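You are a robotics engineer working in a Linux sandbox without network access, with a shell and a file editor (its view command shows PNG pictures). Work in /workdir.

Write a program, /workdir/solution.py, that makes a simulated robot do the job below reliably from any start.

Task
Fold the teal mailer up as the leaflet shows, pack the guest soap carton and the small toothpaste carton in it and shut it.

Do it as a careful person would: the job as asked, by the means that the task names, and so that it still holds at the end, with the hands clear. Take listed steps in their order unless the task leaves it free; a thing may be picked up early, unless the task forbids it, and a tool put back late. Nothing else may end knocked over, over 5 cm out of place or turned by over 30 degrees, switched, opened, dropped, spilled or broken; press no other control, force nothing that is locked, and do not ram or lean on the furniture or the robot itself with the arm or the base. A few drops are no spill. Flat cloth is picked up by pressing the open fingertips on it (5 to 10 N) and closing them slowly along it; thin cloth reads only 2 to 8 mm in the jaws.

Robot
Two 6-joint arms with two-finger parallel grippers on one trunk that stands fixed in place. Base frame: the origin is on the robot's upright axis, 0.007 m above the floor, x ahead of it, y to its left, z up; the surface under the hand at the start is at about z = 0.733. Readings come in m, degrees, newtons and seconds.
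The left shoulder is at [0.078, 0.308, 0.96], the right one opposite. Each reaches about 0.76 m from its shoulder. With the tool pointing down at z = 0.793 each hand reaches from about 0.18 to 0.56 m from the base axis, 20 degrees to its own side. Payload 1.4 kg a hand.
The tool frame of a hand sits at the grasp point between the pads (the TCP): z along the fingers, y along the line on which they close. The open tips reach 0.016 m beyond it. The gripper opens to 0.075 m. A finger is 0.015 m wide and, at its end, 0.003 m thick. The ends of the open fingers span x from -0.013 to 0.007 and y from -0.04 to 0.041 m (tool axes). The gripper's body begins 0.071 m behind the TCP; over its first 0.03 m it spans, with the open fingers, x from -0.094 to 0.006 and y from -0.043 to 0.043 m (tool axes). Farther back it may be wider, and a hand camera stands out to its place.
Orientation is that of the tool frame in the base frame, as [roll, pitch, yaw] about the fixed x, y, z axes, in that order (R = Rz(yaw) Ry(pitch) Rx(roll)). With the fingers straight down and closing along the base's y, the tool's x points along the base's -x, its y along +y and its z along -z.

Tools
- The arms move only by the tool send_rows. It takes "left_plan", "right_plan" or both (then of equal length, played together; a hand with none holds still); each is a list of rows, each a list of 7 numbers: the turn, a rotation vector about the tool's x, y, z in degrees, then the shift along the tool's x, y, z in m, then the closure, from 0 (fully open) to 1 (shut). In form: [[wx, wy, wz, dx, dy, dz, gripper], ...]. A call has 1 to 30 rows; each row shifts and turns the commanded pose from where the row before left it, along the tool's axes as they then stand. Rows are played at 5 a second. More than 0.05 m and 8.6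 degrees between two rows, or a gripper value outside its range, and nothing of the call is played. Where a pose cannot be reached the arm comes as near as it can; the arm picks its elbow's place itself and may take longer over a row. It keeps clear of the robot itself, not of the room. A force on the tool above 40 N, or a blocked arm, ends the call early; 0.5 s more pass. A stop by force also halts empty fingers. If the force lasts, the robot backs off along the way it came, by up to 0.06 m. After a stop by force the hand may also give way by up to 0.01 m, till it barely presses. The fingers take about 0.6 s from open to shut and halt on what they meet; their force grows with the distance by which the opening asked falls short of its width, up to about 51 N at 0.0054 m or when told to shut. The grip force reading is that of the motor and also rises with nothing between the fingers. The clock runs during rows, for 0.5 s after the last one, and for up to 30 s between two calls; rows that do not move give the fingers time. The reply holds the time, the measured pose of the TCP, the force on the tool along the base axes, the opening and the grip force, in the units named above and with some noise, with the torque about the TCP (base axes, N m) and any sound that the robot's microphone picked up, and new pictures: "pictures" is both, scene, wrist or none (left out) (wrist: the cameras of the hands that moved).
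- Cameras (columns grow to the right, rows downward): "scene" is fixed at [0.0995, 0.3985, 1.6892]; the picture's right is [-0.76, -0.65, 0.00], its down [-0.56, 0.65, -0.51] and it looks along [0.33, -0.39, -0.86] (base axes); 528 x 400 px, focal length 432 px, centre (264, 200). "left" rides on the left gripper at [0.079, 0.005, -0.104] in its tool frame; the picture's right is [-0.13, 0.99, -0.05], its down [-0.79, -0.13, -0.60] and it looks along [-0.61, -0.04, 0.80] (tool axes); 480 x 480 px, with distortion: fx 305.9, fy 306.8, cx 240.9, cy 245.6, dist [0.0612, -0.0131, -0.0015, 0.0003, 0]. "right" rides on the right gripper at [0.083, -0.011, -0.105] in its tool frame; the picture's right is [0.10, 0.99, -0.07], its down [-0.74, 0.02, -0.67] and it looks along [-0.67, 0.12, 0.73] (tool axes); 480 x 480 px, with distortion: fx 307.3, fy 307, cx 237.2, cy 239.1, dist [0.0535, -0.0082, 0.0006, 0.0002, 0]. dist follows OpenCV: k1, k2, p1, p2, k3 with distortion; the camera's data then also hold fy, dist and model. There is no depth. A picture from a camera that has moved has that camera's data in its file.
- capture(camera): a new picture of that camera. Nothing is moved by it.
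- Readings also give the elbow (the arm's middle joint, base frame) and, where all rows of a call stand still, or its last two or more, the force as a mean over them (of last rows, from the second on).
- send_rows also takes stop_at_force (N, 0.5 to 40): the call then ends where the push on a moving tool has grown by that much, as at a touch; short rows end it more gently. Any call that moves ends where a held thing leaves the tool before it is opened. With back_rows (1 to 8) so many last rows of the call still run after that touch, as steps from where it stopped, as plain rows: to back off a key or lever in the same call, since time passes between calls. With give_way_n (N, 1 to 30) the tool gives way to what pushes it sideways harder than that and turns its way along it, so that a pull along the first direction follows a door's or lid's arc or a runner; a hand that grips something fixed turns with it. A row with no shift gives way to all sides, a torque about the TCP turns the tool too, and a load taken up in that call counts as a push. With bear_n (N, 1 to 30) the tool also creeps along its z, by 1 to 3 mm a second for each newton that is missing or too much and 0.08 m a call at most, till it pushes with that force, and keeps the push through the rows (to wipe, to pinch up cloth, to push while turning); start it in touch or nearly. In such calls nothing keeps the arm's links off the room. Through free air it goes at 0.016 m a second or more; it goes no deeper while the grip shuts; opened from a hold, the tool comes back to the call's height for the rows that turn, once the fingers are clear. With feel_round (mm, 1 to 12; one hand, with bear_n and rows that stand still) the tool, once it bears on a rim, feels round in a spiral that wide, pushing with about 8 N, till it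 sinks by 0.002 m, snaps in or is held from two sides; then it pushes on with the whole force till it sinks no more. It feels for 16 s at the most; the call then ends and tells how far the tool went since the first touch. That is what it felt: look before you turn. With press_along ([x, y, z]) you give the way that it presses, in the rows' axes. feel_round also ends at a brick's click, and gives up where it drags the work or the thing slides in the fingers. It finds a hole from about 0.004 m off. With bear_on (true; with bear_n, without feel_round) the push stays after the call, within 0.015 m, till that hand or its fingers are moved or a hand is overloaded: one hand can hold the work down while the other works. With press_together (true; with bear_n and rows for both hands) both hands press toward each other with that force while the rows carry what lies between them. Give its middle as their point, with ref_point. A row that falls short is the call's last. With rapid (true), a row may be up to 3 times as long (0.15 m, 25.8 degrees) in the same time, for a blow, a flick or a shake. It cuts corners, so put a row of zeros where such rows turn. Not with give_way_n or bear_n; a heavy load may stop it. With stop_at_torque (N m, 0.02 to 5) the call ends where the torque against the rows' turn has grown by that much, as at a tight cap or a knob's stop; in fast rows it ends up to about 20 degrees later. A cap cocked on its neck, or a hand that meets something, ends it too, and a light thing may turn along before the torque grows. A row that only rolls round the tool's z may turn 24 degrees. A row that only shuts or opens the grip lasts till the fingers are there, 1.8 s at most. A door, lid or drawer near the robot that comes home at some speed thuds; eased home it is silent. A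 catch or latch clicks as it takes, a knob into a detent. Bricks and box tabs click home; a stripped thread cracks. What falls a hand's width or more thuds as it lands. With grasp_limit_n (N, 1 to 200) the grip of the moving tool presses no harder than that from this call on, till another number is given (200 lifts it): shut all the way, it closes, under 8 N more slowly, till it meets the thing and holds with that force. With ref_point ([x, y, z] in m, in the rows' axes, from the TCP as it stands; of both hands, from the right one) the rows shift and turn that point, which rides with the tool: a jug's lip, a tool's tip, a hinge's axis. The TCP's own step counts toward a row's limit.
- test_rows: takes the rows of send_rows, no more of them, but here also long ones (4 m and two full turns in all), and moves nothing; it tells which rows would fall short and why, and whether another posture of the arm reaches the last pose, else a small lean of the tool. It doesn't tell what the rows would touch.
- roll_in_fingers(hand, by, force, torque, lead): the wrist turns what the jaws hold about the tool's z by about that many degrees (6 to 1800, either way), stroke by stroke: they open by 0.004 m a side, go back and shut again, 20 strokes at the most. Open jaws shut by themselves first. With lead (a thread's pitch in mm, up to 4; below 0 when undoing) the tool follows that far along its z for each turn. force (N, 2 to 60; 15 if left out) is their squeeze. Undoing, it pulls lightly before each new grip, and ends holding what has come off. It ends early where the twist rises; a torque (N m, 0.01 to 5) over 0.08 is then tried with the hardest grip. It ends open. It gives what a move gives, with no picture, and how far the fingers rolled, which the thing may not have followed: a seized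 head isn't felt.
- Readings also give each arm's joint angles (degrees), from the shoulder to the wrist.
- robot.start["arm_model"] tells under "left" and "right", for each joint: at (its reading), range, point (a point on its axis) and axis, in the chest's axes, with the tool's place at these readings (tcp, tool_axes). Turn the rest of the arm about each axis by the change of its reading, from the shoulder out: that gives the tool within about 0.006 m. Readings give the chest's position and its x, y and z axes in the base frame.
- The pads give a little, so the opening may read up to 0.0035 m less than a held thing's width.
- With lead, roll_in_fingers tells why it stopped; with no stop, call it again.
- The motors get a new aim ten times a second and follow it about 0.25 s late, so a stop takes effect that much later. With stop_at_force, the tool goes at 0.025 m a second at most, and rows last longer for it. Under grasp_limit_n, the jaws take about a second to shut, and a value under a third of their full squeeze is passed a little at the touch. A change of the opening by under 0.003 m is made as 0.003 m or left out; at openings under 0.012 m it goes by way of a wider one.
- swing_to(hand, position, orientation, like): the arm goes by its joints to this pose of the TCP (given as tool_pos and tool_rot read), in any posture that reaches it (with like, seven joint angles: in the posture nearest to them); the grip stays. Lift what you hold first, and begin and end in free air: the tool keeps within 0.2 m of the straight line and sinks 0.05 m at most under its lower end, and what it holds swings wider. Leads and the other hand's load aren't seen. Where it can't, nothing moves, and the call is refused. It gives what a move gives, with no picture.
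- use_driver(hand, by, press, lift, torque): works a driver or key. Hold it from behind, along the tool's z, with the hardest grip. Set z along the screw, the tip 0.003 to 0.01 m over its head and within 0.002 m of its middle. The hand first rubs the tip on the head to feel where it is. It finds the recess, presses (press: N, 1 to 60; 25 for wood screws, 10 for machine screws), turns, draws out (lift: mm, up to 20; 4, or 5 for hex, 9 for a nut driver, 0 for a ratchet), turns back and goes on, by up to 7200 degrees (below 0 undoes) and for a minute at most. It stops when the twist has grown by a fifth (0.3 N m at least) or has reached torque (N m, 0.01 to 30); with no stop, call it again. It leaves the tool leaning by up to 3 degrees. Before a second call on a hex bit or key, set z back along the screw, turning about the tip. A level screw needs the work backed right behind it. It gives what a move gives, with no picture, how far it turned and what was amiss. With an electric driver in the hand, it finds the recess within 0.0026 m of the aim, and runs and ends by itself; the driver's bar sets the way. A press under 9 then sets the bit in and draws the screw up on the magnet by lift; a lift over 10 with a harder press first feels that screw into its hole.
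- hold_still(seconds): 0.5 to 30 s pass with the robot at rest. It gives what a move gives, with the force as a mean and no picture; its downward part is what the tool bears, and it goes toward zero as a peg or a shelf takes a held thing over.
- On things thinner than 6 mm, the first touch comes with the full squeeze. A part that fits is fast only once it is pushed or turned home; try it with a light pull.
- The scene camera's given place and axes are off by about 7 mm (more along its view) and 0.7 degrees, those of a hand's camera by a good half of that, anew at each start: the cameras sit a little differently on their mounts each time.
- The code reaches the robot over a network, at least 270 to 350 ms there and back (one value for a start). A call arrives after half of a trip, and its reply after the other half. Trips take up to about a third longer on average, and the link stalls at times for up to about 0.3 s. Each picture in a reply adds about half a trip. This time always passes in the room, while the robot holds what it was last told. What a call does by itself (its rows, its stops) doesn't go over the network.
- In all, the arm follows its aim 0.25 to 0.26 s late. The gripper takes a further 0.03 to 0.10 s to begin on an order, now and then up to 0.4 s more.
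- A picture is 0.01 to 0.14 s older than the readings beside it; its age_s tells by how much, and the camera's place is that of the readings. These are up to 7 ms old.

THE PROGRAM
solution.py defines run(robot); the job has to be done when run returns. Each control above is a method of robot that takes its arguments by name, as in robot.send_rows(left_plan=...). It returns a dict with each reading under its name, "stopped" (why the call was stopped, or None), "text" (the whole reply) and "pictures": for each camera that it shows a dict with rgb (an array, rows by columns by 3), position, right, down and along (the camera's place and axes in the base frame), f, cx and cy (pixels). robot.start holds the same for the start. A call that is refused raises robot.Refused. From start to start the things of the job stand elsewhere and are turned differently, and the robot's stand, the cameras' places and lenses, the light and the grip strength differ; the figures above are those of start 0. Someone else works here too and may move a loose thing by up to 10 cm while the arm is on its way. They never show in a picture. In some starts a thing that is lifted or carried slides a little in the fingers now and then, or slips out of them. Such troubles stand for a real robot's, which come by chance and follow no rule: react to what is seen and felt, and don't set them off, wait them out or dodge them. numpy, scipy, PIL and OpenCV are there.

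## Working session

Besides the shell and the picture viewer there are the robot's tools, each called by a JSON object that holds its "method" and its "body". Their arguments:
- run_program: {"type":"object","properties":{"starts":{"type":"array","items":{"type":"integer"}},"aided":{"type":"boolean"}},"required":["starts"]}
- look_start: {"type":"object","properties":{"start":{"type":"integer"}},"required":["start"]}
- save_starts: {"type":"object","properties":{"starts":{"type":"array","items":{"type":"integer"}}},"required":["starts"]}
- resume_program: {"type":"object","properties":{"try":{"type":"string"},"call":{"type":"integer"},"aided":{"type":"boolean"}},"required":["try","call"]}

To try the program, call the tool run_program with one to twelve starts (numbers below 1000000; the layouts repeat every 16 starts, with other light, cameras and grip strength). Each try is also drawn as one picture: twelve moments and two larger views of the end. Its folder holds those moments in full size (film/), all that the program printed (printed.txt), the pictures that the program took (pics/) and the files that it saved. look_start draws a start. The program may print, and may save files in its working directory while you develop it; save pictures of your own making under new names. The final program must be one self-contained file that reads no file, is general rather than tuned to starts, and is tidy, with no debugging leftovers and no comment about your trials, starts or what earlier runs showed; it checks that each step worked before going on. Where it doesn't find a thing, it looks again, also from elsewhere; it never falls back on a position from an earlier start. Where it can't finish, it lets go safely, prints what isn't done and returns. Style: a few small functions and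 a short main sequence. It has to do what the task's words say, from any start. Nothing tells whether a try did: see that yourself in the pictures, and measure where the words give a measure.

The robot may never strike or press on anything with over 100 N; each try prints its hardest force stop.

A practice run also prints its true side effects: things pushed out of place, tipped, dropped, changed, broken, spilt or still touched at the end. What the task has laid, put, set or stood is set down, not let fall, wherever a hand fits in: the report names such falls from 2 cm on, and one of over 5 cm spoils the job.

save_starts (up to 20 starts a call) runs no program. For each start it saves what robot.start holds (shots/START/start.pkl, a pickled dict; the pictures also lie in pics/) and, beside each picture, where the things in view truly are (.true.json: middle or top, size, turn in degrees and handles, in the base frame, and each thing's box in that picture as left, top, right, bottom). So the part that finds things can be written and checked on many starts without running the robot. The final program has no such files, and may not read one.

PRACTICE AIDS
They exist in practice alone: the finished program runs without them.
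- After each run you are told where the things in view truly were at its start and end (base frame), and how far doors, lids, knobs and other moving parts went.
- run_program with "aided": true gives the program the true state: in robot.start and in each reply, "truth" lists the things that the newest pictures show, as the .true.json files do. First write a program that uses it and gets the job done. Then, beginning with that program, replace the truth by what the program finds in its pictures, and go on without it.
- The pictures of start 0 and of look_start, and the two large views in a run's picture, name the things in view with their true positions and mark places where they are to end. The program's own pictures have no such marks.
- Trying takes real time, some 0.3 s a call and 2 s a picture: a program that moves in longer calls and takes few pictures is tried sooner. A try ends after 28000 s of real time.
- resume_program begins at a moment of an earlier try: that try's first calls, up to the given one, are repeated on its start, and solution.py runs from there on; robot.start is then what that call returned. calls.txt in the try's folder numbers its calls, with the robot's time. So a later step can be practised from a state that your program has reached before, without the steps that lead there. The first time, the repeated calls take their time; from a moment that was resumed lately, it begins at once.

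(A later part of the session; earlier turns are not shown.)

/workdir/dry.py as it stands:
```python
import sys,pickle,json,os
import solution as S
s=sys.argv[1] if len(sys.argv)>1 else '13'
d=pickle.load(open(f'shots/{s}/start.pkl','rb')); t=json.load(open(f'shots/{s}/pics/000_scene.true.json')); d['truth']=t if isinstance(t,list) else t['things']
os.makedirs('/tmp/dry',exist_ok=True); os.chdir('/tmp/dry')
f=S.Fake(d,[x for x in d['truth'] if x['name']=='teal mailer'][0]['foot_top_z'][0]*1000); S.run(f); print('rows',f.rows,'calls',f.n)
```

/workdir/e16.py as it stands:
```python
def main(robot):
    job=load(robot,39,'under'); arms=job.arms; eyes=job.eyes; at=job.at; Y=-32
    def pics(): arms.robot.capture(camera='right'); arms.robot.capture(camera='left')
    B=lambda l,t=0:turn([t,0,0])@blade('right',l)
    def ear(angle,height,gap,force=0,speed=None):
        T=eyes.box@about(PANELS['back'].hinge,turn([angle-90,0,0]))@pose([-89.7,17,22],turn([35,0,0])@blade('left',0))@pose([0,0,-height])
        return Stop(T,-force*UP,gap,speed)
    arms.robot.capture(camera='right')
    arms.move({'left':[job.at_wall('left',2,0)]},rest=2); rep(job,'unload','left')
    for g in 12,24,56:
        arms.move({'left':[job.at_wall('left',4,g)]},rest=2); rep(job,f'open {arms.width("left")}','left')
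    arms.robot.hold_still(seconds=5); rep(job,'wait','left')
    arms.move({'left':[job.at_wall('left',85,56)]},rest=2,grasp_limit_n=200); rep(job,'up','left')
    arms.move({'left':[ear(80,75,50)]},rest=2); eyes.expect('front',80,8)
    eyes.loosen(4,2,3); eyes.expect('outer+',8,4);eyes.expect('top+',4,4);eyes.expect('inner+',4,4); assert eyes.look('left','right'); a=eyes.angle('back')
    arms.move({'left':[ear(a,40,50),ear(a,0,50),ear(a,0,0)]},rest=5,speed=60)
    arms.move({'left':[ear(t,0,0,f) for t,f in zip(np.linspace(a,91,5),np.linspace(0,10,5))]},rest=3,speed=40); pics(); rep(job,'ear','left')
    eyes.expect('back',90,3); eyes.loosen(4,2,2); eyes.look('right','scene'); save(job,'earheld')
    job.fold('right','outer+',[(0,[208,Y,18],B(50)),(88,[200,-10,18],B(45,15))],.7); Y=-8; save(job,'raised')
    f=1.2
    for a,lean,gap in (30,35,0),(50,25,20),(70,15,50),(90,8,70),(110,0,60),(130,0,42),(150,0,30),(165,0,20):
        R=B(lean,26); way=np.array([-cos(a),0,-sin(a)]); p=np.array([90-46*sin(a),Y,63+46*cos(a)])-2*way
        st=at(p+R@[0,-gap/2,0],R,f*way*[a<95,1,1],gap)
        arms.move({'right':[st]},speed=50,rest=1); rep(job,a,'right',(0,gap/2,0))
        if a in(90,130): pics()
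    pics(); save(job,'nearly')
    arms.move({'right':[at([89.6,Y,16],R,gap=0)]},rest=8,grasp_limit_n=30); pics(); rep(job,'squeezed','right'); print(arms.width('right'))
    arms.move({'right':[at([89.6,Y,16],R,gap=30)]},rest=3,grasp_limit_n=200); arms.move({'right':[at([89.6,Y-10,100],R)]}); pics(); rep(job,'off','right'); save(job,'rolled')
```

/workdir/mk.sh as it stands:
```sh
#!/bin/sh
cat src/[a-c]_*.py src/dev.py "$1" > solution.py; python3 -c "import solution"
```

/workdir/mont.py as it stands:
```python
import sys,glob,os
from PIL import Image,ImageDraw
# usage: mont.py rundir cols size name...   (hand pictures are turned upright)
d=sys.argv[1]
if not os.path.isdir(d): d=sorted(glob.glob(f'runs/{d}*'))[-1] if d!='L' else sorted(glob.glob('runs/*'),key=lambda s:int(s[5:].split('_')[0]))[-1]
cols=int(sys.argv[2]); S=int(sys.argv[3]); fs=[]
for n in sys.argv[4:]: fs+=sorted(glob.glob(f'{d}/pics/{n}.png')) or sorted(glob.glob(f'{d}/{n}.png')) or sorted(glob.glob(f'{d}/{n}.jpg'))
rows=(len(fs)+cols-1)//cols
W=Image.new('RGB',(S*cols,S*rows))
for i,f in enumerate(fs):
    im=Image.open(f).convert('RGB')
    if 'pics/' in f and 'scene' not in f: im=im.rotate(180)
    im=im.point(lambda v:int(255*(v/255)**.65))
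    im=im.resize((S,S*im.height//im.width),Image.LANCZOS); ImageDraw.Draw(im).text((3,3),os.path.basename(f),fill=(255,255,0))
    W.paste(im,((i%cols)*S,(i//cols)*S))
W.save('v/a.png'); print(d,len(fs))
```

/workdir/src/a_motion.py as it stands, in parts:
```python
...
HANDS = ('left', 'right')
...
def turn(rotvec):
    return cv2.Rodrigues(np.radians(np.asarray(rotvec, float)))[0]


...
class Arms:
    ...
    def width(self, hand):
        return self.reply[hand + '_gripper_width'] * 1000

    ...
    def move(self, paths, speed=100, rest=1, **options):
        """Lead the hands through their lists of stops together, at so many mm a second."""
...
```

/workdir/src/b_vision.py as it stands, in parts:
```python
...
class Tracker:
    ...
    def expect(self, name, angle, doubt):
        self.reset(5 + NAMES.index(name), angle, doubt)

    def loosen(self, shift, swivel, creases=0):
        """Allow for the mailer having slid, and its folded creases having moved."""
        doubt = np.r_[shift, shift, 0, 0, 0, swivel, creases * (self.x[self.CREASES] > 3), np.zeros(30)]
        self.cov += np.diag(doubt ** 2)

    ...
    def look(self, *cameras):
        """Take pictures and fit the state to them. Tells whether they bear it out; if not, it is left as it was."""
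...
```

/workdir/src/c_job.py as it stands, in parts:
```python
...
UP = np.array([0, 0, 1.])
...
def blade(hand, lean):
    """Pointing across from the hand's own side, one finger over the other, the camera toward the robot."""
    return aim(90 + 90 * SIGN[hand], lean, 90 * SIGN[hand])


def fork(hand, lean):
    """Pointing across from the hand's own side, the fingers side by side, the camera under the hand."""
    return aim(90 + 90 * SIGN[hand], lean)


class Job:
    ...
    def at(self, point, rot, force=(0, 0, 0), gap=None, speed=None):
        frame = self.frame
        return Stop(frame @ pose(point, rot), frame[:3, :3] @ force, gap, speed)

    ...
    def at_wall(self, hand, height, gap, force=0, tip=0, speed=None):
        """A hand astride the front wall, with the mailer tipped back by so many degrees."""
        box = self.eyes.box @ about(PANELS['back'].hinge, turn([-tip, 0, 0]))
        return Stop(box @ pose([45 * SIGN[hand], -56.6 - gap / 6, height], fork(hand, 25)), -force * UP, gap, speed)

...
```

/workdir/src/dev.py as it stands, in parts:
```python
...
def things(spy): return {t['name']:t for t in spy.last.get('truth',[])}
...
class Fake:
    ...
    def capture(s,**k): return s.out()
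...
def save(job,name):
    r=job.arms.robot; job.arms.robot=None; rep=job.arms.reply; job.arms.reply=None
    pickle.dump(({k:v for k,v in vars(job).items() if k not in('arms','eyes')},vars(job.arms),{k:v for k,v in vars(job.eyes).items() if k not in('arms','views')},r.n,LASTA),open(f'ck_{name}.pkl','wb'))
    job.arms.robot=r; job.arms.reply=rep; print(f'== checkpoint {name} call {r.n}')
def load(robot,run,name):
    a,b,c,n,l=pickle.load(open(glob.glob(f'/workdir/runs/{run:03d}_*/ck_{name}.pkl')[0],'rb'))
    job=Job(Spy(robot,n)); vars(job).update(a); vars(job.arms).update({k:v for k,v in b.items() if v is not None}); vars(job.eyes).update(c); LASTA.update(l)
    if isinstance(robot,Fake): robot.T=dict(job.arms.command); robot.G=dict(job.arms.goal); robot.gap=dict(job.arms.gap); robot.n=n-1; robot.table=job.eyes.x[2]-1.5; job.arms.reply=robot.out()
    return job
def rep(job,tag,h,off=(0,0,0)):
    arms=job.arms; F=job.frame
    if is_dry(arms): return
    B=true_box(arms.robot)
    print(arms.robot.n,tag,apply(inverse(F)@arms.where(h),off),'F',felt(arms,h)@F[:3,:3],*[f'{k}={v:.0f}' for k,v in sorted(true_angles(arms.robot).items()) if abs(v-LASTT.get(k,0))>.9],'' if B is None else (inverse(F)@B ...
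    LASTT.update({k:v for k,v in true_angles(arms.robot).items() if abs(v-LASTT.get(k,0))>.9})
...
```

{"method": "resume_program", "body": {"try": "039_start12", "call": 191, "aided": true}}

```text
start 12: the program ran to its end; ended at 388 s after 17 calls; force stops 0; side effects: none; picture: runs/042_start12/film.png
truly, at the start (base frame, m): teal mailer middle [0.437, -0.099, 0.737], turned -102.0 degrees; guest soap carton middle [0.53, 0.239, 0.745], turned 87.0 degrees; teal mailer inside top [0.441, -0.099, 0.738], turned -102.0 degrees; small toothpaste carton middle [0.558, -0.36, 0.745], turned -51.0 degrees; teal mailer right inner wall middle [0.397, -0.289, 0.737], turned to 0.0 degrees (shut 90.0, open 0.0); teal mailer right wall top middle [0.404, -0.255, 0.737], turned to 0.0 degrees (shut 90.0, open 0.0); teal mailer right outer wall middle [0.411, -0.221, 0.737], turned to -0.0 degrees (shut 90.0, open 0.0); teal mailer right front ear middle [0.328, -0.193, 0.737], turned to -0.0 degrees (shut 90.0, open 0.0); teal mailer left inner wall middle [0.477, 0.091, 0.737], turned to 0.0 degrees (shut 90.0, open 0.0)
truly, at the end (base frame, m): teal mailer middle [0.437, -0.007, 0.737], turned -90.0 degrees; guest soap carton middle [0.485, 0.289, 0.745], turned 27.0 degrees; teal mailer inside top [0.441, -0.007, 0.738], turned -90.0 degrees; small toothpaste carton middle [0.558, -0.36, 0.745], turned -51.0 degrees; teal mailer front wall middle [0.379, -0.006, 0.768], turned to 88.2 degrees (shut 90.0, open 0.0); teal mailer left front ear middle [0.405, 0.085, 0.768], turned to 87.3 degrees (shut 90.0, open 0.0); teal mailer right front ear middle [0.403, -0.095, 0.768], turned to 92.1 degrees (shut 90.0, open 0.0);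 teal mailer right back ear middle [0.485, -0.097, 0.775], turned to 89.9 degrees (shut 90.0, open 0.0); teal mailer left outer wall middle [0.438, 0.118, 0.737], turned to 0.1 degrees (shut 90.0, open 0.0); teal mailer left back ear middle [0.486, 0.083, 0.775], turned to 90.5 degrees (shut 90.0, open 0.0); teal mailer right outer wall middle [0.435, -0.132, 0.737], turned to 0.0 degrees (shut 90.0, open 0.0); teal mailer right lid wing middle [0.549, -0.113, 0.841], turned to 0.1 degrees (shut 90.0, open 0.0); teal mailer back wall middle [0.508, -0.007, 0.765], turned to 61.6 degrees (shut 90.0, open 0.0); teal mailer left wall top middle [0.438, 0.153, 0.737], turned to 0.0 degrees (shut 90.0, open 0.0); teal mailer right wall top middle [0.435, -0.167, 0.737], turned to 0.5 degrees (shut 90.0, open 0.0); teal mailer lid middle [0.55, -0.008, 0.84], turned to -1.0 degrees (shut 90.0, open 0.0)
truly, parts that move: teal mailer right inner wall turns from 90 (shut) to 0 (open) degrees: 0 at the start, 0 to 5.2 on the way, 0.7 at the end; teal mailer right wall top turns from 90 (shut) to 0 (open) degrees: 0 at the start, 0 to 5.7 on the way, 0.5 at the end; teal mailer right outer wall turns from 90 (shut) to 0 (open) degrees: -0 at the start, -0 to 8.7 on the way, 0 at the end; teal mailer right front ear turns from 90 (shut) to 0 (open) degrees: -0 at the start, -0 to 92.1 on the way, 92.1 at the end; teal mailer left inner wall turns from 90 (shut) to 0 (open) degrees: 0 at the start, 0 to 0 on the way, -0 at the end; teal mailer left front ear turns from 90 (shut) to 0 (open) degrees: 87.4 at the start, 87.3 to 87.4 on the way, 87.3 at the end; teal mailer front wall turns from 90 (shut) to 0 (open) degrees: 91.7 at the start, 88.2 to 91.8 on the way, 88.2 at the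 end; teal mailer left outer wall turns from 90 (shut) to 0 (open) degrees: 0.2 at the start, 0.1 to 0.2 on the way, 0.1 at the end
196 unload [-46.7 -60.8   5.3] F [ 0.7  0.6 -1.3] back=61 bearL=91 bearR=90 fearL=87 fearR=92 front=91 lid=-1 [9 6 0]
199 open 40.300000000000004 [-43.7 -63.9   5.7] F [ 0.2  0.2 -0.3] front=88 [10  9  0]
202 12 [-45.  -67.3  10.1] F [-0.4  0.2  1.7] [10  9  0]
205 25 [-42.2 -65.8  23.7] F [-0.8  0.1  1.8] [10  9  0]
208 45 [-42.5 -67.   44.3] F [-1.  -0.   2.3] [10  9  0]
```

```bash
cd /workdir && python3 mont.py 042 5 390 '*_left' '*_right'
```

```text
runs/042_start12 10
```

View /workdir/v/a.png

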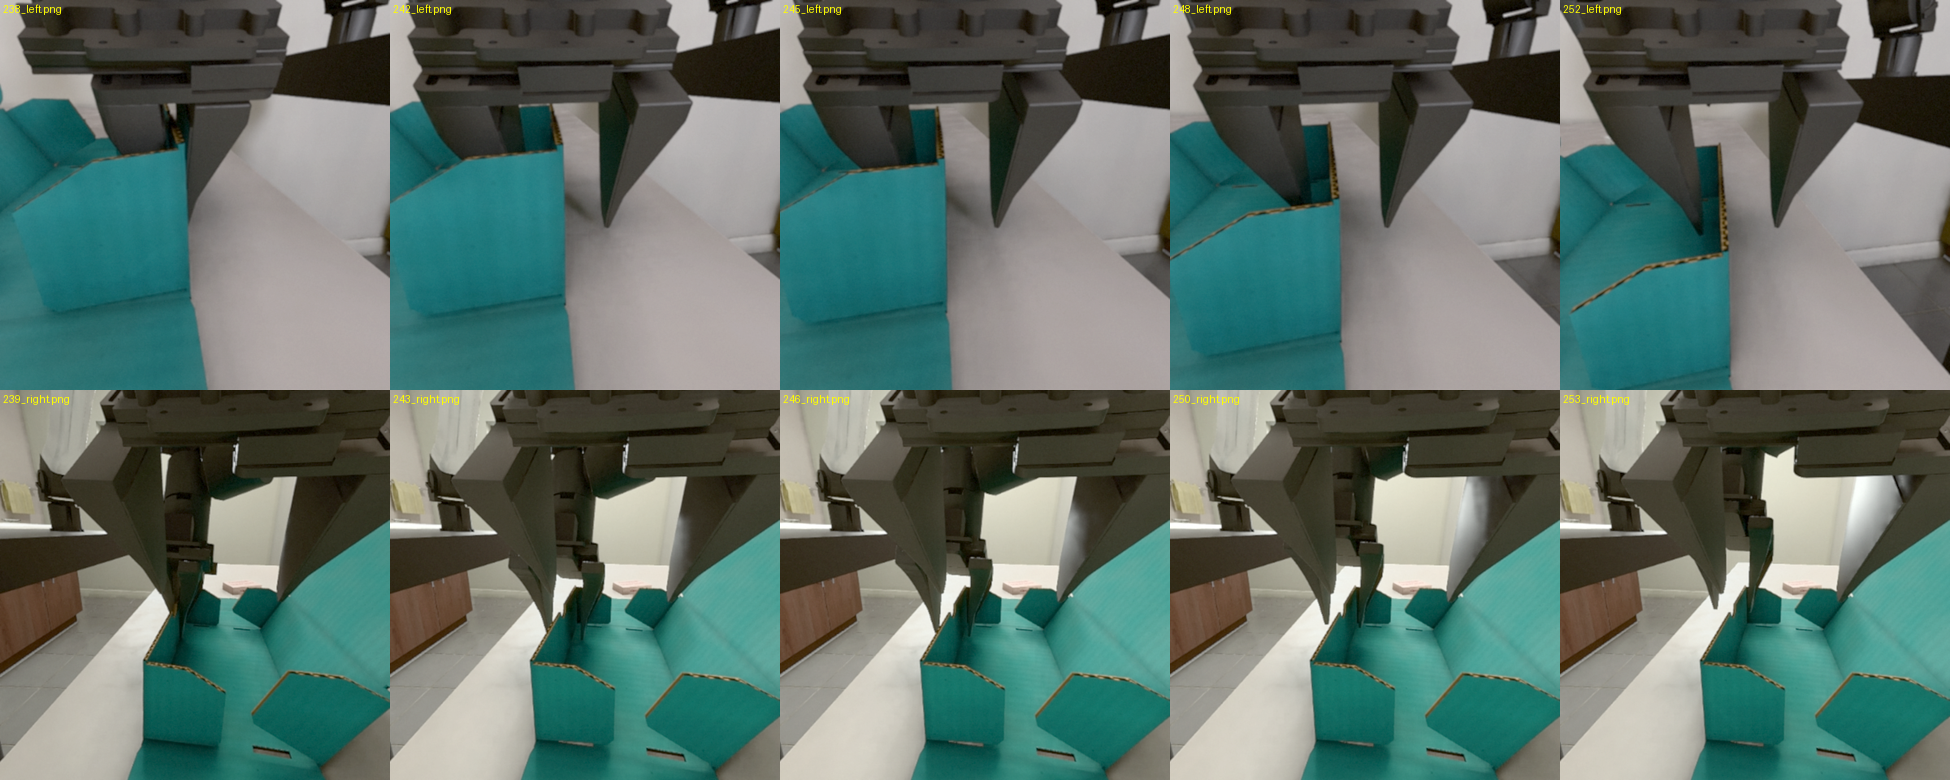

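```bash
cd /workdir
python3 - <<'E'
s=open('e16.py').read()
a=s.index("    arms.robot.capture(camera='right')\n    arms.move({'left':[job.at_wall('left',2,0)]}"); b=s.index("    arms.move({'left':[ear(80,75,50)]}")
s=s[:a]+"""    arms.move({'left':[job.at_wall('left',2,0),at([-42,-58,5],fork('left',25),gap=14),at([-36,-60,12],fork('left',25),gap=40)]},rest=2)
    arms.move({'left':[at([-40,-62,85],fork('left',25))]},grasp_limit_n=200)
"""+s[b:]
open('e16.py','w').write(s)
E
./mk.sh e16.py && python3 dry.py 12 | head -3
```

```text
  !! call 192 l fing/front  -1 @0
== checkpoint earheld call 198
== checkpoint raised call 203
```

{"method": "resume_program", "body": {"try": "039_start12", "call": 191, "aided": true}}

```text
start 12: the program ran to its end; ended at 377 s after 5 calls; force stops 0; side effects: gift box is still touched; gift box front is still touched; picture: runs/043_start12/film.png
truly, at the start (base frame, m): teal mailer middle [0.437, -0.099, 0.737], turned -102.0 degrees; guest soap carton middle [0.53, 0.239, 0.745], turned 87.0 degrees; teal mailer inside top [0.441, -0.099, 0.738], turned -102.0 degrees; small toothpaste carton middle [0.558, -0.36, 0.745], turned -51.0 degrees; teal mailer right inner wall middle [0.397, -0.289, 0.737], turned to 0.0 degrees (shut 90.0, open 0.0); teal mailer right wall top middle [0.404, -0.255, 0.737], turned to 0.0 degrees (shut 90.0, open 0.0); teal mailer right outer wall middle [0.411, -0.221, 0.737], turned to -0.0 degrees (shut 90.0, open 0.0); teal mailer right front ear middle [0.328, -0.193, 0.737], turned to -0.0 degrees (shut 90.0, open 0.0); teal mailer left inner wall middle [0.477, 0.091, 0.737], turned to 0.0 degrees (shut 90.0, open 0.0)
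truly, at the end (base frame, m): teal mailer middle [0.461, 0.074, 0.79], turned -19.0 degrees; guest soap carton middle [0.424, 0.328, 0.745], turned 33.0 degrees; teal mailer inside top [0.462, 0.077, 0.787], turned -19.0 degrees; small toothpaste carton middle [0.558, -0.36, 0.745], turned -51.0 degrees; teal mailer front wall middle [0.454, 0.063, 0.862], turned to 69.1 degrees (shut 90.0, open 0.0); teal mailer left front ear middle [0.375, 0.111, 0.843], turned to 87.3 degrees (shut 90.0, open 0.0); teal mailer left outer wall middle [0.343, 0.116, 0.785], turned to 1.6 degrees (shut 90.0, open 0.0); teal mailer left back ear middle [0.397, 0.16, 0.765], turned to 90.5 degrees (shut 90.0, open 0.0); teal mailer right front ear middle [0.545, 0.052, 0.85], turned to 92.0 degrees (shut 90.0, open 0.0); teal mailer back wall middle [0.483, 0.133, 0.744], turned to 58.5 degrees (shut 90.0, open 0.0); teal mailer left wall top middle [0.311, 0.128, 0.785], turned to 0.0 degrees (shut 90.0, open 0.0); teal mailer left inner wall middle [0.278, 0.14, 0.784], turned to 0.0 degrees (shut 90.0, open 0.0); teal mailer right outer wall middle [0.579, 0.034, 0.795], turned to 0.9 degrees (shut 90.0, open 0.0); teal mailer lid middle [0.511, 0.214, 0.745], turned to -1.0 degrees (shut 90.0, open 0.0); teal mailer left lid wing middle [0.412, 0.249, 0.741], turned to 0.1 degrees (shut 90.0, open 0.0); teal mailer right wall top middle [0.612, 0.023, 0.797], turned to 1.2 degrees (shut 90.0, open 0.0)
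truly, parts that move: teal mailer right inner wall turns from 90 (shut) to 0 (open) degrees: 0 at the start, 0 to 5.2 on the way, 1.3 at the end; teal mailer right wall top turns from 90 (shut) to 0 (open) degrees: 0 at the start, 0 to 5.7 on the way, 1.2 at the end; teal mailer right outer wall turns from 90 (shut) to 0 (open) degrees: -0 at the start, -0 to 8.7 on the way, 0.9 at the end; teal mailer right front ear turns from 90 (shut) to 0 (open) degrees: -0 at the start, -0 to 92.1 on the way, 92 at the end; teal mailer left inner wall turns from 90 (shut) to 0 (open) degrees: 0 at the start, 0 to 0 on the way, 0 at the end; teal mailer left front ear turns from 90 (shut) to 0 (open) degrees: 87.4 at the start, 87.3 to 87.4 on the way, 87.3 at the end; teal mailer front wall turns from 90 (shut) to 0 (open) degrees: 91.7 at the start, 69.1 to 91.7 on the way, 69.1 at the end; teal mailer left outer wall turns from 90 (shut) to 0 (open) degrees: 0.2 at the start, 0.2 to 1.9 on the way, 1.6 at the end
[196] look FAILED l0/138 r3/207 [428   3 -89] err[-33 -71 -52] front=80/69 outerR=8/1 topR=4/nan innerR=4/nan fearL=83/87
EXC AssertionError() [('main', 819)]
```

```bash
cd /workdir && cat > e17.py <<'E'
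def main(robot):
    job=load(robot,39,'under'); arms=job.arms; eyes=job.eyes; at=job.at
    def pics(): arms.robot.capture(camera='left'); arms.robot.capture(camera='right')
    def w(t): rep(job,f'{t} w{arms.width("left"):.1f}','left')
    arms.move({'left':[job.at_wall('left',2,0),at([-42,-58,5],fork('left',25),gap=14),at([-36,-60,12],fork('left',25),gap=40)]},rest=2); pics(); w('open')
    arms.move({'left':[at([-36,-60,13],fork('left',25))]},grasp_limit_n=200); pics(); w('limit')
    for z in 35,60,85:
        arms.move({'left':[at([-40,-62,z],fork('left',25))]}); pics(); w(z)
E
./mk.sh e17.py && python3 dry.py 12 | head -5
```

```text
  !! call 192 l fing/front  -1 @0
rows 20 calls 206
```

{"method": "resume_program", "body": {"try": "039_start12", "call": 191, "aided": true}}

```text
start 12: the program ran to its end; ended at 379 s after 15 calls; force stops 0; side effects: gift box right inner is still touched; picture: runs/044_start12/film.png
truly, at the start (base frame, m): teal mailer middle [0.437, -0.099, 0.737], turned -102.0 degrees; guest soap carton middle [0.53, 0.239, 0.745], turned 87.0 degrees; teal mailer inside top [0.441, -0.099, 0.738], turned -102.0 degrees; small toothpaste carton middle [0.558, -0.36, 0.745], turned -51.0 degrees; teal mailer right inner wall middle [0.397, -0.289, 0.737], turned to 0.0 degrees (shut 90.0, open 0.0); teal mailer right wall top middle [0.404, -0.255, 0.737], turned to 0.0 degrees (shut 90.0, open 0.0); teal mailer right outer wall middle [0.411, -0.221, 0.737], turned to -0.0 degrees (shut 90.0, open 0.0); teal mailer right front ear middle [0.328, -0.193, 0.737], turned to -0.0 degrees (shut 90.0, open 0.0); teal mailer left inner wall middle [0.477, 0.091, 0.737], turned to 0.0 degrees (shut 90.0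, open 0.0)
truly, at the end (base frame, m): teal mailer middle [0.433, 0.004, 0.755], turned -92.0 degrees; teal mailer inside top [0.437, 0.004, 0.755], turned -92.0 degrees; small toothpaste carton middle [0.558, -0.36, 0.745], turned -51.0 degrees; teal mailer front wall middle [0.384, 0.006, 0.803], turned to 81.9 degrees (shut 90.0, open 0.0); teal mailer right inner wall middle [0.427, -0.19, 0.758], turned to 1.3 degrees (shut 90.0, open 0.0); teal mailer right wall top middle [0.428, -0.155, 0.756], turned to 1.3 degrees (shut 90.0, open 0.0); teal mailer left front ear middle [0.412, 0.096, 0.798], turned to 87.3 degrees (shut 90.0, open 0.0); teal mailer right outer wall middle [0.429, -0.12, 0.755], turned to 1.0 degrees (shut 90.0, open 0.0); teal mailer right front ear middle [0.406, -0.084, 0.798], turned to 92.1 degrees (shut 90.0, open 0.0); teal mailer left outer wall middle [0.437, 0.129, 0.755], turned to 0.9 degrees (shut 90.0, open 0.0); teal mailer left back ear middle [0.494, 0.092, 0.776], turned to 90.5 degrees (shut 90.0, open 0.0); teal mailer back wall middle [0.509, 0.002, 0.759], turned to 61.9 degrees (shut 90.0, open 0.0); teal mailer right back ear middle [0.488, -0.087, 0.776], turned to 89.9 degrees (shut 90.0, open 0.0); teal mailer left inner wall middle [0.439, 0.198, 0.756], turned to 0.0 degrees (shut 90.0, open 0.0); teal mailer lid middle [0.572, 0.0, 0.818], turned to -1.0 degrees (shut 90.0, open 0.0); teal mailer right lid wing middle [0.569, -0.105, 0.818], turned to 0.1 degrees (shut 90.0, open 0.0)
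truly, parts that move: teal mailer right inner wall turns from 90 (shut) to 0 (open) degrees: 0 at the start, 0 to 5.2 on the way, 1.3 at the end; teal mailer right wall top turns from 90 (shut) to 0 (open) degrees: 0 at the start, 0 to 5.7 on the way, 1.3 at the end; teal mailer right outer wall turns from 90 (shut) to 0 (open) degrees: -0 at the start, -0 to 8.7 on the way, 1 at the end; teal mailer right front ear turns from 90 (shut) to 0 (open) degrees: -0 at the start, -0 to 92.1 on the way, 92.1 at the end; teal mailer left inner wall turns from 90 (shut) to 0 (open) degrees: 0 at the start, 0 to 0 on the way, 0 at the end; teal mailer left front ear turns from 90 (shut) to 0 (open) degrees: 87.4 at the start, 87.3 to 87.4 on the way, 87.3 at the end; teal mailer front wall turns from 90 (shut) to 0 (open) degrees: 91.7 at the start, 81.9 to 91.7 on the way, 81.9 at the end; teal mailer left outer wall turns from 90 (shut) to 0 (open) degrees: 0.2 at the start, 0.2 to 1.8 on the way, 0.9 at the end
194 open w40.3 [-35.7 -63.1  11.3] F [0.3 0.5 0. ] back=62 bearL=90 bearR=90 fearL=87 fearR=92 front=88 innerR=3 lid=-1 outerL=2 outerR=5 topR=4 [ 4 12  4]
197 limit w40.3 [-35.6 -63.   12.3] F [0.3 0.5 0.1] [ 4 12  5]
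200 35 w40.3 [-37.7 -60.6  38.7] F [ 0.5  0.2 -1.3] front=83 innerR=2 outerR=2 topR=2 [ 0 10 17]
203 60 w40.3 [-37.8 -60.2  62.8] F [ 0.7  0.3 -1.5] front=82 [-1  7 17]
206 85 w40.3 [-39.  -61.4  86.5] F [ 0.2  0.  -0.3] [-1  5 17]
```

```bash
cd /workdir && python3 mont.py 044 5 330 '*_left' '*_right'
```

```text
runs/044_start12 10
```

View /workdir/v/a.png

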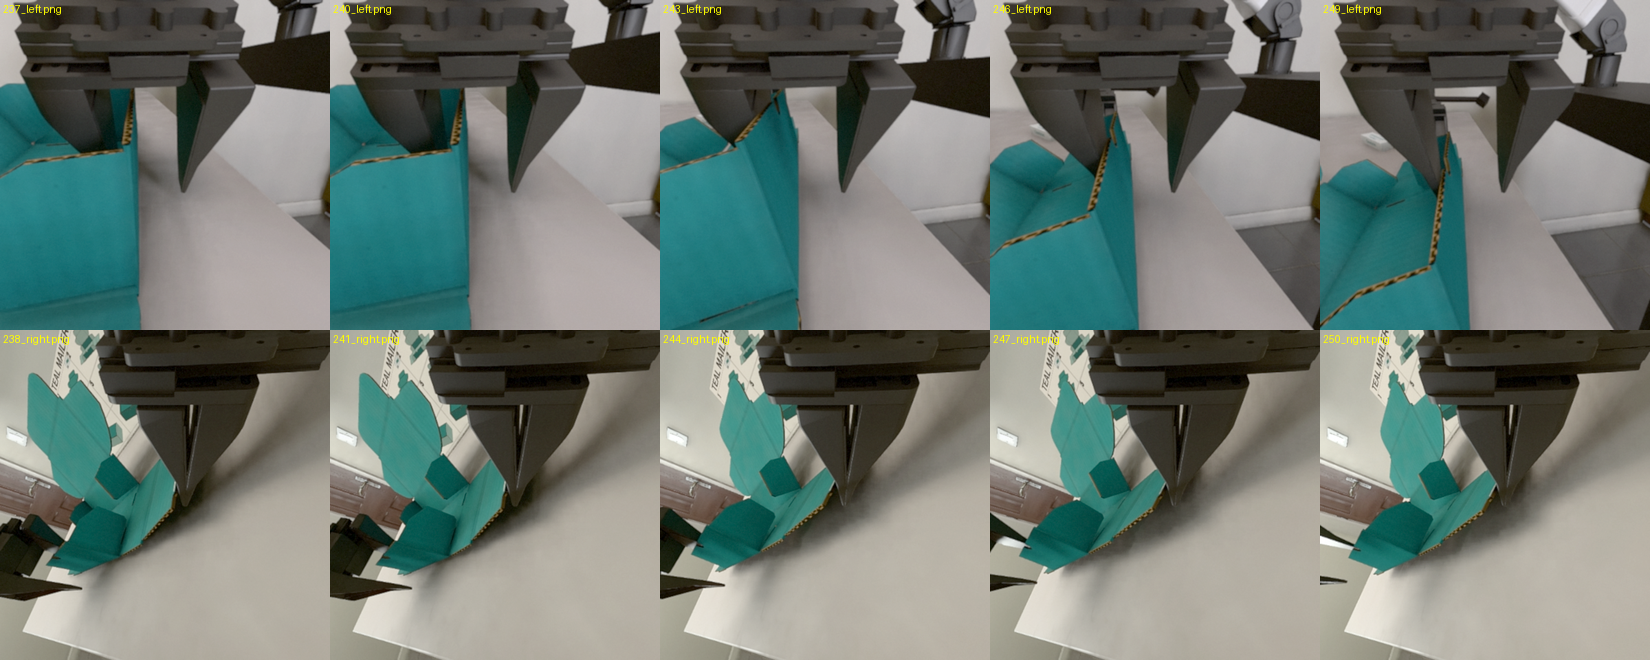

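```bash
cd /workdir
python3 - <<'E'
s=open('e16.py').read()
s=s.replace("load(robot,39,'under')","load(robot,39,'raised')")
s=s.replace("    arms.move({'left':[job.at_wall('left',2,0),at(","    arms.move({'right':[at([140,-10,100],B(45,15)),at([200,-10,60],B(45,15))]})\n    arms.move({'left':[job.at_wall('left',2,0),at(")
s=s.replace("eyes.expect('outer+',8,4);eyes.expect('top+',4,4);eyes.expect('inner+',4,4)","eyes.expect('outer+',48,6);eyes.expect('top+',2,2);eyes.expect('inner+',2,2)")
s=s.replace("(0,[208,Y,18],B(50)),(88","(40,[200,-10,0],B(45,15)),(88")
open('e16.py','w').write(s)
E
./mk.sh e16.py && python3 dry.py 12 | head -4
```

```text
  !! call 197 l fing/front  -1 @0
  !! call 198 l fing/front  -1 @0
== checkpoint earheld call 204
  !! call 206 r fing/inner+  -1 @2
```

{"method": "resume_program", "body": {"try": "039_start12", "call": 196, "aided": true}}

```text
start 12: the program ran to its end; ended at 428 s after 36 calls; force stops 0; side effects: gift box left front ear is still touched; gift box left back ear is still touched; picture: runs/045_start12/film.png
truly, at the start (base frame, m): teal mailer middle [0.437, -0.099, 0.737], turned -102.0 degrees; guest soap carton middle [0.53, 0.239, 0.745], turned 87.0 degrees; teal mailer inside top [0.441, -0.099, 0.738], turned -102.0 degrees; small toothpaste carton middle [0.558, -0.36, 0.745], turned -51.0 degrees; teal mailer right inner wall middle [0.397, -0.289, 0.737], turned to 0.0 degrees (shut 90.0, open 0.0); teal mailer right wall top middle [0.404, -0.255, 0.737], turned to 0.0 degrees (shut 90.0, open 0.0); teal mailer right outer wall middle [0.411, -0.221, 0.737], turned to -0.0 degrees (shut 90.0, open 0.0); teal mailer right front ear middle [0.328, -0.193, 0.737], turned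 to -0.0 degrees (shut 90.0, open 0.0); teal mailer left inner wall middle [0.477, 0.091, 0.737], turned to 0.0 degrees (shut 90.0, open 0.0)
truly, at the end (base frame, m): teal mailer middle [0.442, -0.003, 0.737], turned -88.0 degrees; guest soap carton middle [0.485, 0.289, 0.745], turned 27.0 degrees; teal mailer inside top [0.446, -0.003, 0.738], turned -88.0 degrees; small toothpaste carton middle [0.558, -0.36, 0.745], turned -51.0 degrees; teal mailer left back ear middle [0.469, 0.088, 0.767], turned to 88.9 degrees (shut 90.0, open 0.0); teal mailer left front ear middle [0.405, 0.086, 0.768], turned to 88.2 degrees (shut 90.0, open 0.0); teal mailer left outer wall middle [0.436, 0.122, 0.737], turned to 0.4 degrees (shut 90.0, open 0.0); teal mailer right inner wall middle [0.446, -0.107, 0.806], turned to 62.1 degrees (shut 90.0, open 0.0); teal mailer right wall top middle [0.448, -0.136, 0.79], turned to 41.3 degrees (shut 90.0, open 0.0); teal mailer left wall top middle [0.435, 0.157, 0.737], turned to 0.0 degrees (shut 90.0, open 0.0); teal mailer right lid wing middle [0.502, -0.106, 0.855], turned to -1.2 degrees (shut 90.0, open 0.0); teal mailer right front ear middle [0.413, -0.095, 0.768], turned to 89.5 degrees (shut 90.0, open 0.0); teal mailer right outer wall middle [0.447, -0.116, 0.762], turned to 51.4 degrees (shut 90.0, open 0.0); teal mailer left lid wing middle [0.493, 0.104, 0.855], turned to -0.8 degrees (shut 90.0, open 0.0); teal mailer back wall middle [0.498, -0.001, 0.769], turned to 91.2 degrees (shut 90.0, open 0.0); teal mailer left inner wall middle [0.433, 0.191, 0.738], turned to -0.0 degrees (shut 90.0, open 0.0)
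truly, parts that move: teal mailer right inner wall turns from 90 (shut) to 0 (open) degrees: 0 at the start, 0 to 109.2 on the way, 62.1 at the end; teal mailer right wall top turns from 90 (shut) to 0 (open) degrees: 0 at the start, 0 to 72.5 on the way, 41.3 at the end; teal mailer right outer wall turns from 90 (shut) to 0 (open) degrees: -0 at the start, -0 to 90.5 on the way, 51.4 at the end; teal mailer right front ear turns from 90 (shut) to 0 (open) degrees: -0 at the start, -0 to 92.1 on the way, 89.5 at the end; teal mailer left inner wall turns from 90 (shut) to 0 (open) degrees: 0 at the start, 0 to 0 on the way, -0 at the end; teal mailer left front ear turns from 90 (shut) to 0 (open) degrees: 87.4 at the start, 87.3 to 93.2 on the way, 88.2 at the end; teal mailer front wall turns from 90 (shut) to 0 (open) degrees: 91.7 at the start, 87 to 91.8 on the way, 87 at the end; teal mailer left outer wall turns from 90 (shut) to 0 (open) degrees: 0.2 at the start, 0.1 to 0.5 on the way, 0.4 at the end
[202] look l120/137 r209/240 [431   7 -89] err[-6 13  0] outerR=42/42 bearR=91/90 fearL=84/87 bearL=92/90
206 ear [-88.1  11.1  23.1] F [  1.4   2.8 -14.3] back=91 bearL=88 fearL=87 fearR=92 front=88 innerR=1 outerR=42 topR=1 [17 10  0]
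[208] look r213/239 s99/137 [434   3 -87] err[-7 13 -1] back=90/91 fearL=84/87 bearL=93/88
== checkpoint earheld call 208
209 outer+ 56 f0.5 [144.9 -11.9  92.5] F [0.3 0.1 0.7] bearR=90 outerR=62 [14  7  1]
210 outer+ 72 f0.3 [112.7 -14.5 103.9] F [0.6 0.2 1.1] outerR=80 topR=2 [14  6  1]
211 outer+ 88 f0.5 [ 80.7 -13.7 104.9] F [-0.9  0.5  0.1] bearL=90 fearL=90 innerR=8 outerR=90 topR=10 [12  4  1]
== checkpoint raised call 211
212 30 [ 69.5 -14.9 102.1] F [-1.4  0.9 -1.2] bearL=93 fearL=93 innerR=12 topR=18 wingR=-1 [ 8 -1  1]
213 50 [62. -2. 98.] F [-2.9  0.9 -4.5] bearL=91 fearL=91 innerR=13 topR=29 [7 3 1]
214 70 [47.5  1.2 85.1] F [ 0.1 -1.9 -0.1] innerR=15 topR=52 wingR=-2 [4 7 1]
215 90 [38.8 -0.1 72.3] F [ 0.9 -1.5 -0.5] innerR=20 topR=68 [4 7 1]
218 110 [42.3 -0.2 56.4] F [ 0.2 -0.8 -1.8] innerR=42 topR=70 wingR=-1 [4 7 1]
219 130 [46.7 -1.7 38.7] F [ 0.6 -0.9 -1. ] bearL=90 fearL=90 innerR=64 topR=71 [5 7 1]
222 150 [59.3 -2.6 26.4] F [ 1.4 -1.7  1.9] innerR=84 outerR=89 [5 7 1]
223 165 [68.5 -3.5 22.1] F [ 1.4 -1.2  1.2] fearR=91 innerR=95 topR=72 [5 7 1]
== checkpoint nearly call 225
228 squeezed [83.2 -3.  20.5] F [ 0.8 -0.  -0.9] fearR=90 front=87 innerR=109 topR=71 [5 7 1]
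8.7
232 off [ 89.6 -17.1 100.2] F [ 0.1 -0.6  0.8] bearL=89 fearL=88 innerR=62 outerR=51 topR=41 [7 8 1]
== checkpoint rolled call 232
```

```bash
cd /workdir && ls runs/045_start12/pics/*.png | tail -10 | xargs -n1 basename | tr '\n' ' '; python3 mont.py 045 4 470 $(ls runs/045_start12/pics/*_right.png | tail -5 | head -4 | xargs -n1 basename | sed s/.png//) $(ls runs/045_start12/pics/*_left.png | tail -5 | head -4| xargs -n1 basename | sed s/.png//)
```

```text
262_right.png 263_left.png 266_right.png 267_left.png 270_right.png 271_left.png 274_right.png 275_left.png 278_right.png 279_left.png runs/045_start12 8
```

View /workdir/v/a.png

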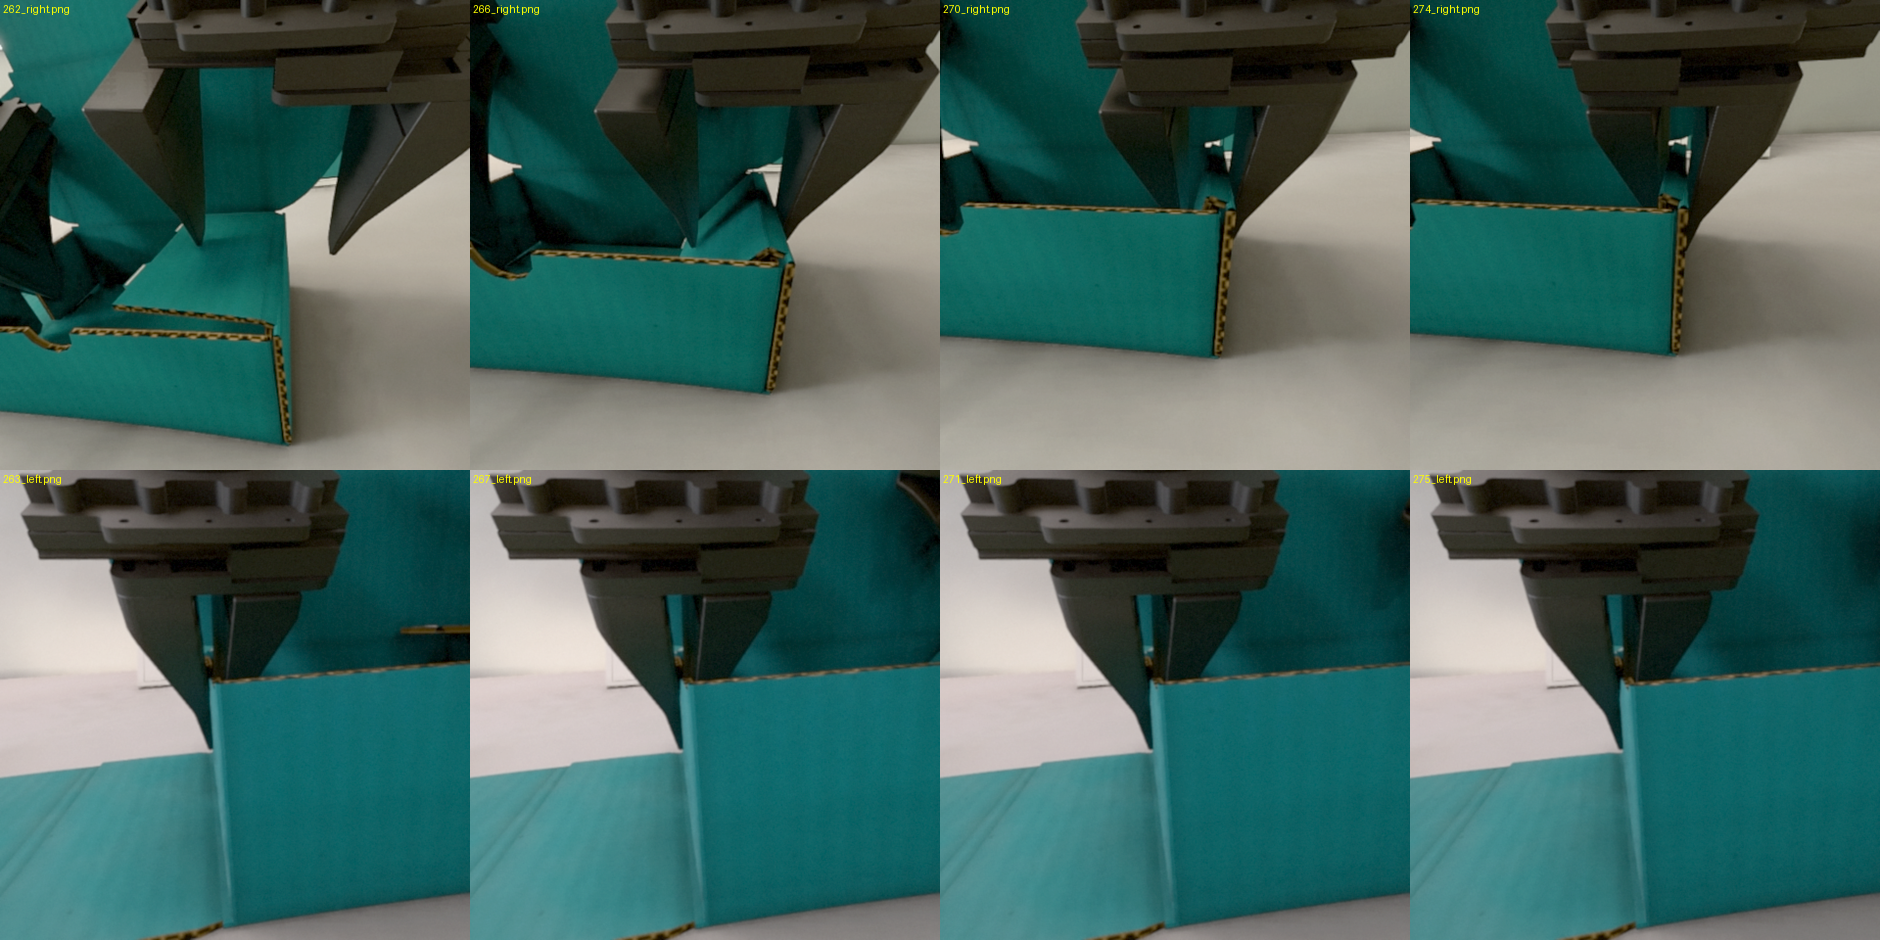

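```bash
cd /workdir && cat > e17.py <<'E'
def main(robot):
    job=load(robot,45,'nearly'); arms=job.arms; eyes=job.eyes; at=job.at
    def pics(): arms.robot.capture(camera='right')
    def w(t): rep(job,f'{t} w{arms.width("right"):.1f}','right')
    R=turn([26,0,0])@blade('right',0); Y=-8; pics()
    arms.move({'right':[at([86,Y,22],R,gap=0)]},rest=8,grasp_limit_n=12); w('sq')
    for z,f in (18,5),(14,10),(10,15),(8,20):
        arms.move({'right':[at([86,Y,z],R,-f*UP)]},rest=2); w(f)
    pics()
    arms.move({'right':[at([86,Y,8],R,-f*UP)]},rest=5,grasp_limit_n=200); w('full')
    arms.move({'right':[at([86,Y,12],R),at([86,Y,12],R,gap=30)]},rest=3); w('open'); pics()
    arms.move({'right':[at([89.6,Y-10,100],R)]}); pics(); rep(job,'off','right'); save(job,'rolled')
E
./mk.sh e17.py && python3 dry.py 12 | grep -v "r fing\|r body"
```

```text
== checkpoint rolled call 237
rows 48 calls 237
```

{"method": "resume_program", "body": {"try": "045_start12", "call": 225, "aided": true}}

```text
start 12: the program ran to its end; ended at 438 s after 12 calls; force stops 0; side effects: gift box left front ear is still touched; gift box left back ear is still touched; picture: runs/046_start12/film.png
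truly, at the start (base frame, m): teal mailer middle [0.437, -0.099, 0.737], turned -102.0 degrees; guest soap carton middle [0.53, 0.239, 0.745], turned 87.0 degrees; teal mailer inside top [0.441, -0.099, 0.738], turned -102.0 degrees; small toothpaste carton middle [0.558, -0.36, 0.745], turned -51.0 degrees; teal mailer right inner wall middle [0.397, -0.289, 0.737], turned to 0.0 degrees (shut 90.0, open 0.0); teal mailer right wall top middle [0.404, -0.255, 0.737], turned to 0.0 degrees (shut 90.0, open 0.0); teal mailer right outer wall middle [0.411, -0.221, 0.737], turned to -0.0 degrees (shut 90.0, open 0.0); teal mailer right front ear middle [0.328, -0.193, 0.737], turned to -0.0 degrees (shut 90.0, open 0.0); teal mailer left inner wall middle [0.477, 0.091, 0.737], turned to 0.0 degrees (shut 90.0, open 0.0)
truly, at the end (base frame, m): teal mailer middle [0.44, -0.001, 0.737], turned -89.0 degrees; guest soap carton middle [0.485, 0.289, 0.745], turned 27.0 degrees; teal mailer inside top [0.444, -0.001, 0.738], turned -89.0 degrees; small toothpaste carton middle [0.558, -0.36, 0.745], turned -51.0 degrees; teal mailer left back ear middle [0.469, 0.089, 0.767], turned to 90.1 degrees (shut 90.0, open 0.0); teal mailer left front ear middle [0.405, 0.088, 0.768], turned to 89.7 degrees (shut 90.0, open 0.0); teal mailer left outer wall middle [0.437, 0.124, 0.737], turned to 0.4 degrees (shut 90.0, open 0.0); teal mailer right wall top middle [0.443, -0.091, 0.801], turned to 73.8 degrees (shut 90.0, open 0.0); teal mailer right lid wing middle [0.499, -0.105, 0.855], turned to -1.2 degrees (shut 90.0, open 0.0); teal mailer left wall top middle [0.436, 0.158, 0.738], turned to 0.0 degrees (shut 90.0, open 0.0); teal mailer right inner wall middle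 [0.443, -0.088, 0.771], turned to 105.2 degrees (shut 90.0, open 0.0); teal mailer right front ear middle [0.41, -0.092, 0.768], turned to 89.5 degrees (shut 90.0, open 0.0); teal mailer right outer wall middle [0.443, -0.095, 0.769], turned to 89.8 degrees (shut 90.0, open 0.0); teal mailer left lid wing middle [0.493, 0.105, 0.855], turned to -0.8 degrees (shut 90.0, open 0.0); teal mailer back wall middle [0.496, 0.0, 0.769], turned to 91.2 degrees (shut 90.0, open 0.0); teal mailer left inner wall middle [0.435, 0.193, 0.738], turned to -0.0 degrees (shut 90.0, open 0.0)
truly, parts that move: teal mailer right inner wall turns from 90 (shut) to 0 (open) degrees: 0 at the start, 0 to 109.2 on the way, 105.2 at the end; teal mailer right wall top turns from 90 (shut) to 0 (open) degrees: 0 at the start, 0 to 75.1 on the way, 73.8 at the end; teal mailer right outer wall turns from 90 (shut) to 0 (open) degrees: -0 at the start, -0 to 90.5 on the way, 89.8 at the end; teal mailer right front ear turns from 90 (shut) to 0 (open) degrees: -0 at the start, -0 to 92.1 on the way, 89.5 at the end; teal mailer left inner wall turns from 90 (shut) to 0 (open) degrees: 0 at the start, 0 to 0 on the way, -0 at the end; teal mailer front wall turns from 90 (shut) to 0 (open) degrees: 91.8 at the start, 87 to 91.8 on the way, 87 at the end; teal mailer left front ear turns from 90 (shut) to 0 (open) degrees: 87.4 at the start, 87.3 to 93.2 on the way, 89.7 at the end; teal mailer left outer wall turns from 90 (shut) to 0 (open) degrees: 0.2 at the start, 0.1 to 0.5 on the way, 0.4 at the end
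227 sq w9.1 [83.3 -4.  22.9] F [ 0.8 -0.9  1.6] back=91 bearL=90 fearL=90 fearR=90 front=87 innerR=109 outerR=90 topR=71 wingR=-1 [5 6 1]
228 5 w9.1 [83.  -5.1 20.6] F [ 0.6  0.1 -5. ] [5 6 1]
229 10 w9.1 [83.  -6.1 19.2] F [  0.4   0.8 -11.2] [5 6 1]
230 15 w9.5 [83.7 -7.9  3.1] F [  1.1  -1.8 -10. ] innerR=106 topR=74 [5 6 1]
231 20 w9.1 [ 84.3 -10.1   0.6] F [  1.1  -1.8 -14.7] [5 6 1]
233 full w8.4 [84.3 -9.9  0.7] F [  1.1  -1.8 -14.8] [5 6 1]
234 open w29.6 [ 87.6 -10.4   7.8] F [ 0.4 -0.7  2.7] [5 6 1]
237 off [ 85.9 -18.  100.6] F [ 0.7 -0.2  0.6] [5 6 1]
== checkpoint rolled call 237
```

```bash
cd /workdir && cat > e17.py <<'E'
def main(robot):
    job=load(robot,46,'rolled'); arms=job.arms; eyes=job.eyes; at=job.at
    def pics(): arms.robot.capture(camera='right')
    def w(t): rep(job,f'{t} w{arms.width("right"):.1f}','right')
    for n,a in(('outer+',90),('top+',74),('inner+',105)): eyes.expect(n,a,1)
    eyes.loosen(5,2,1); eyes.look('right')
    R=turn([20,0,0])@blade('right',58); Y=-8
    arms.move({'right':[at([80,Y,95],R,gap=0),at([80,Y,72],R)]},rest=2); pics()
    for z,f in (66,3),(64,8),(63,14),(63,20),(63,26):
        arms.move({'right':[at([80,Y,z],R,-f*UP)]},rest=3); w(f)
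    pics(); print(arms.reply['text'][-200:],[k for k in arms.reply if not k.startswith(HANDS)])
    arms.move({'right':[at([80,Y,66],R),at([90,Y,100],R)]}); pics(); w('off'); save(job,'pressed')
    T=things(arms.robot)
    for n in('right inner wall','right wall top','right front ear'): print({k:v for k,v in T.get('teal mailer '+n,{}).items() if k not in('box','name')})
E
./mk.sh e17.py && python3 dry.py 12
```

```text
 ['stopped', 'text', 'clock', 'chest position', 'chest axes', 'pictures', 'arm_model', 'truth']
== checkpoint pressed call 247
{'centre': [0.397, -0.289, 0.737], 'handles': [[0.392, -0.311, 0.737]], 'moves': 'turns', 'axis': [-0.98, 0.21, 0.0], 'pivot': [0.403, -0.258, 0.737], 'now': 0.0, 'shut_open': [90.0, 0.0]}
{'centre': [0.404, -0.255, 0.737], 'moves': 'turns', 'axis': [-0.98, 0.21, 0.0], 'pivot': [0.404, -0.252, 0.737], 'now': 0.0, 'shut_open': [90.0, 0.0]}
{'centre': [0.328, -0.193, 0.737], 'handles': [[0.328, -0.213, 0.737]], 'moves': 'turns', 'axis': [-0.98, 0.21, 0.0], 'pivot': [0.331, -0.168, 0.737], 'now': -0.0, 'shut_open': [90.0, 0.0]}
rows 58 calls 247
```

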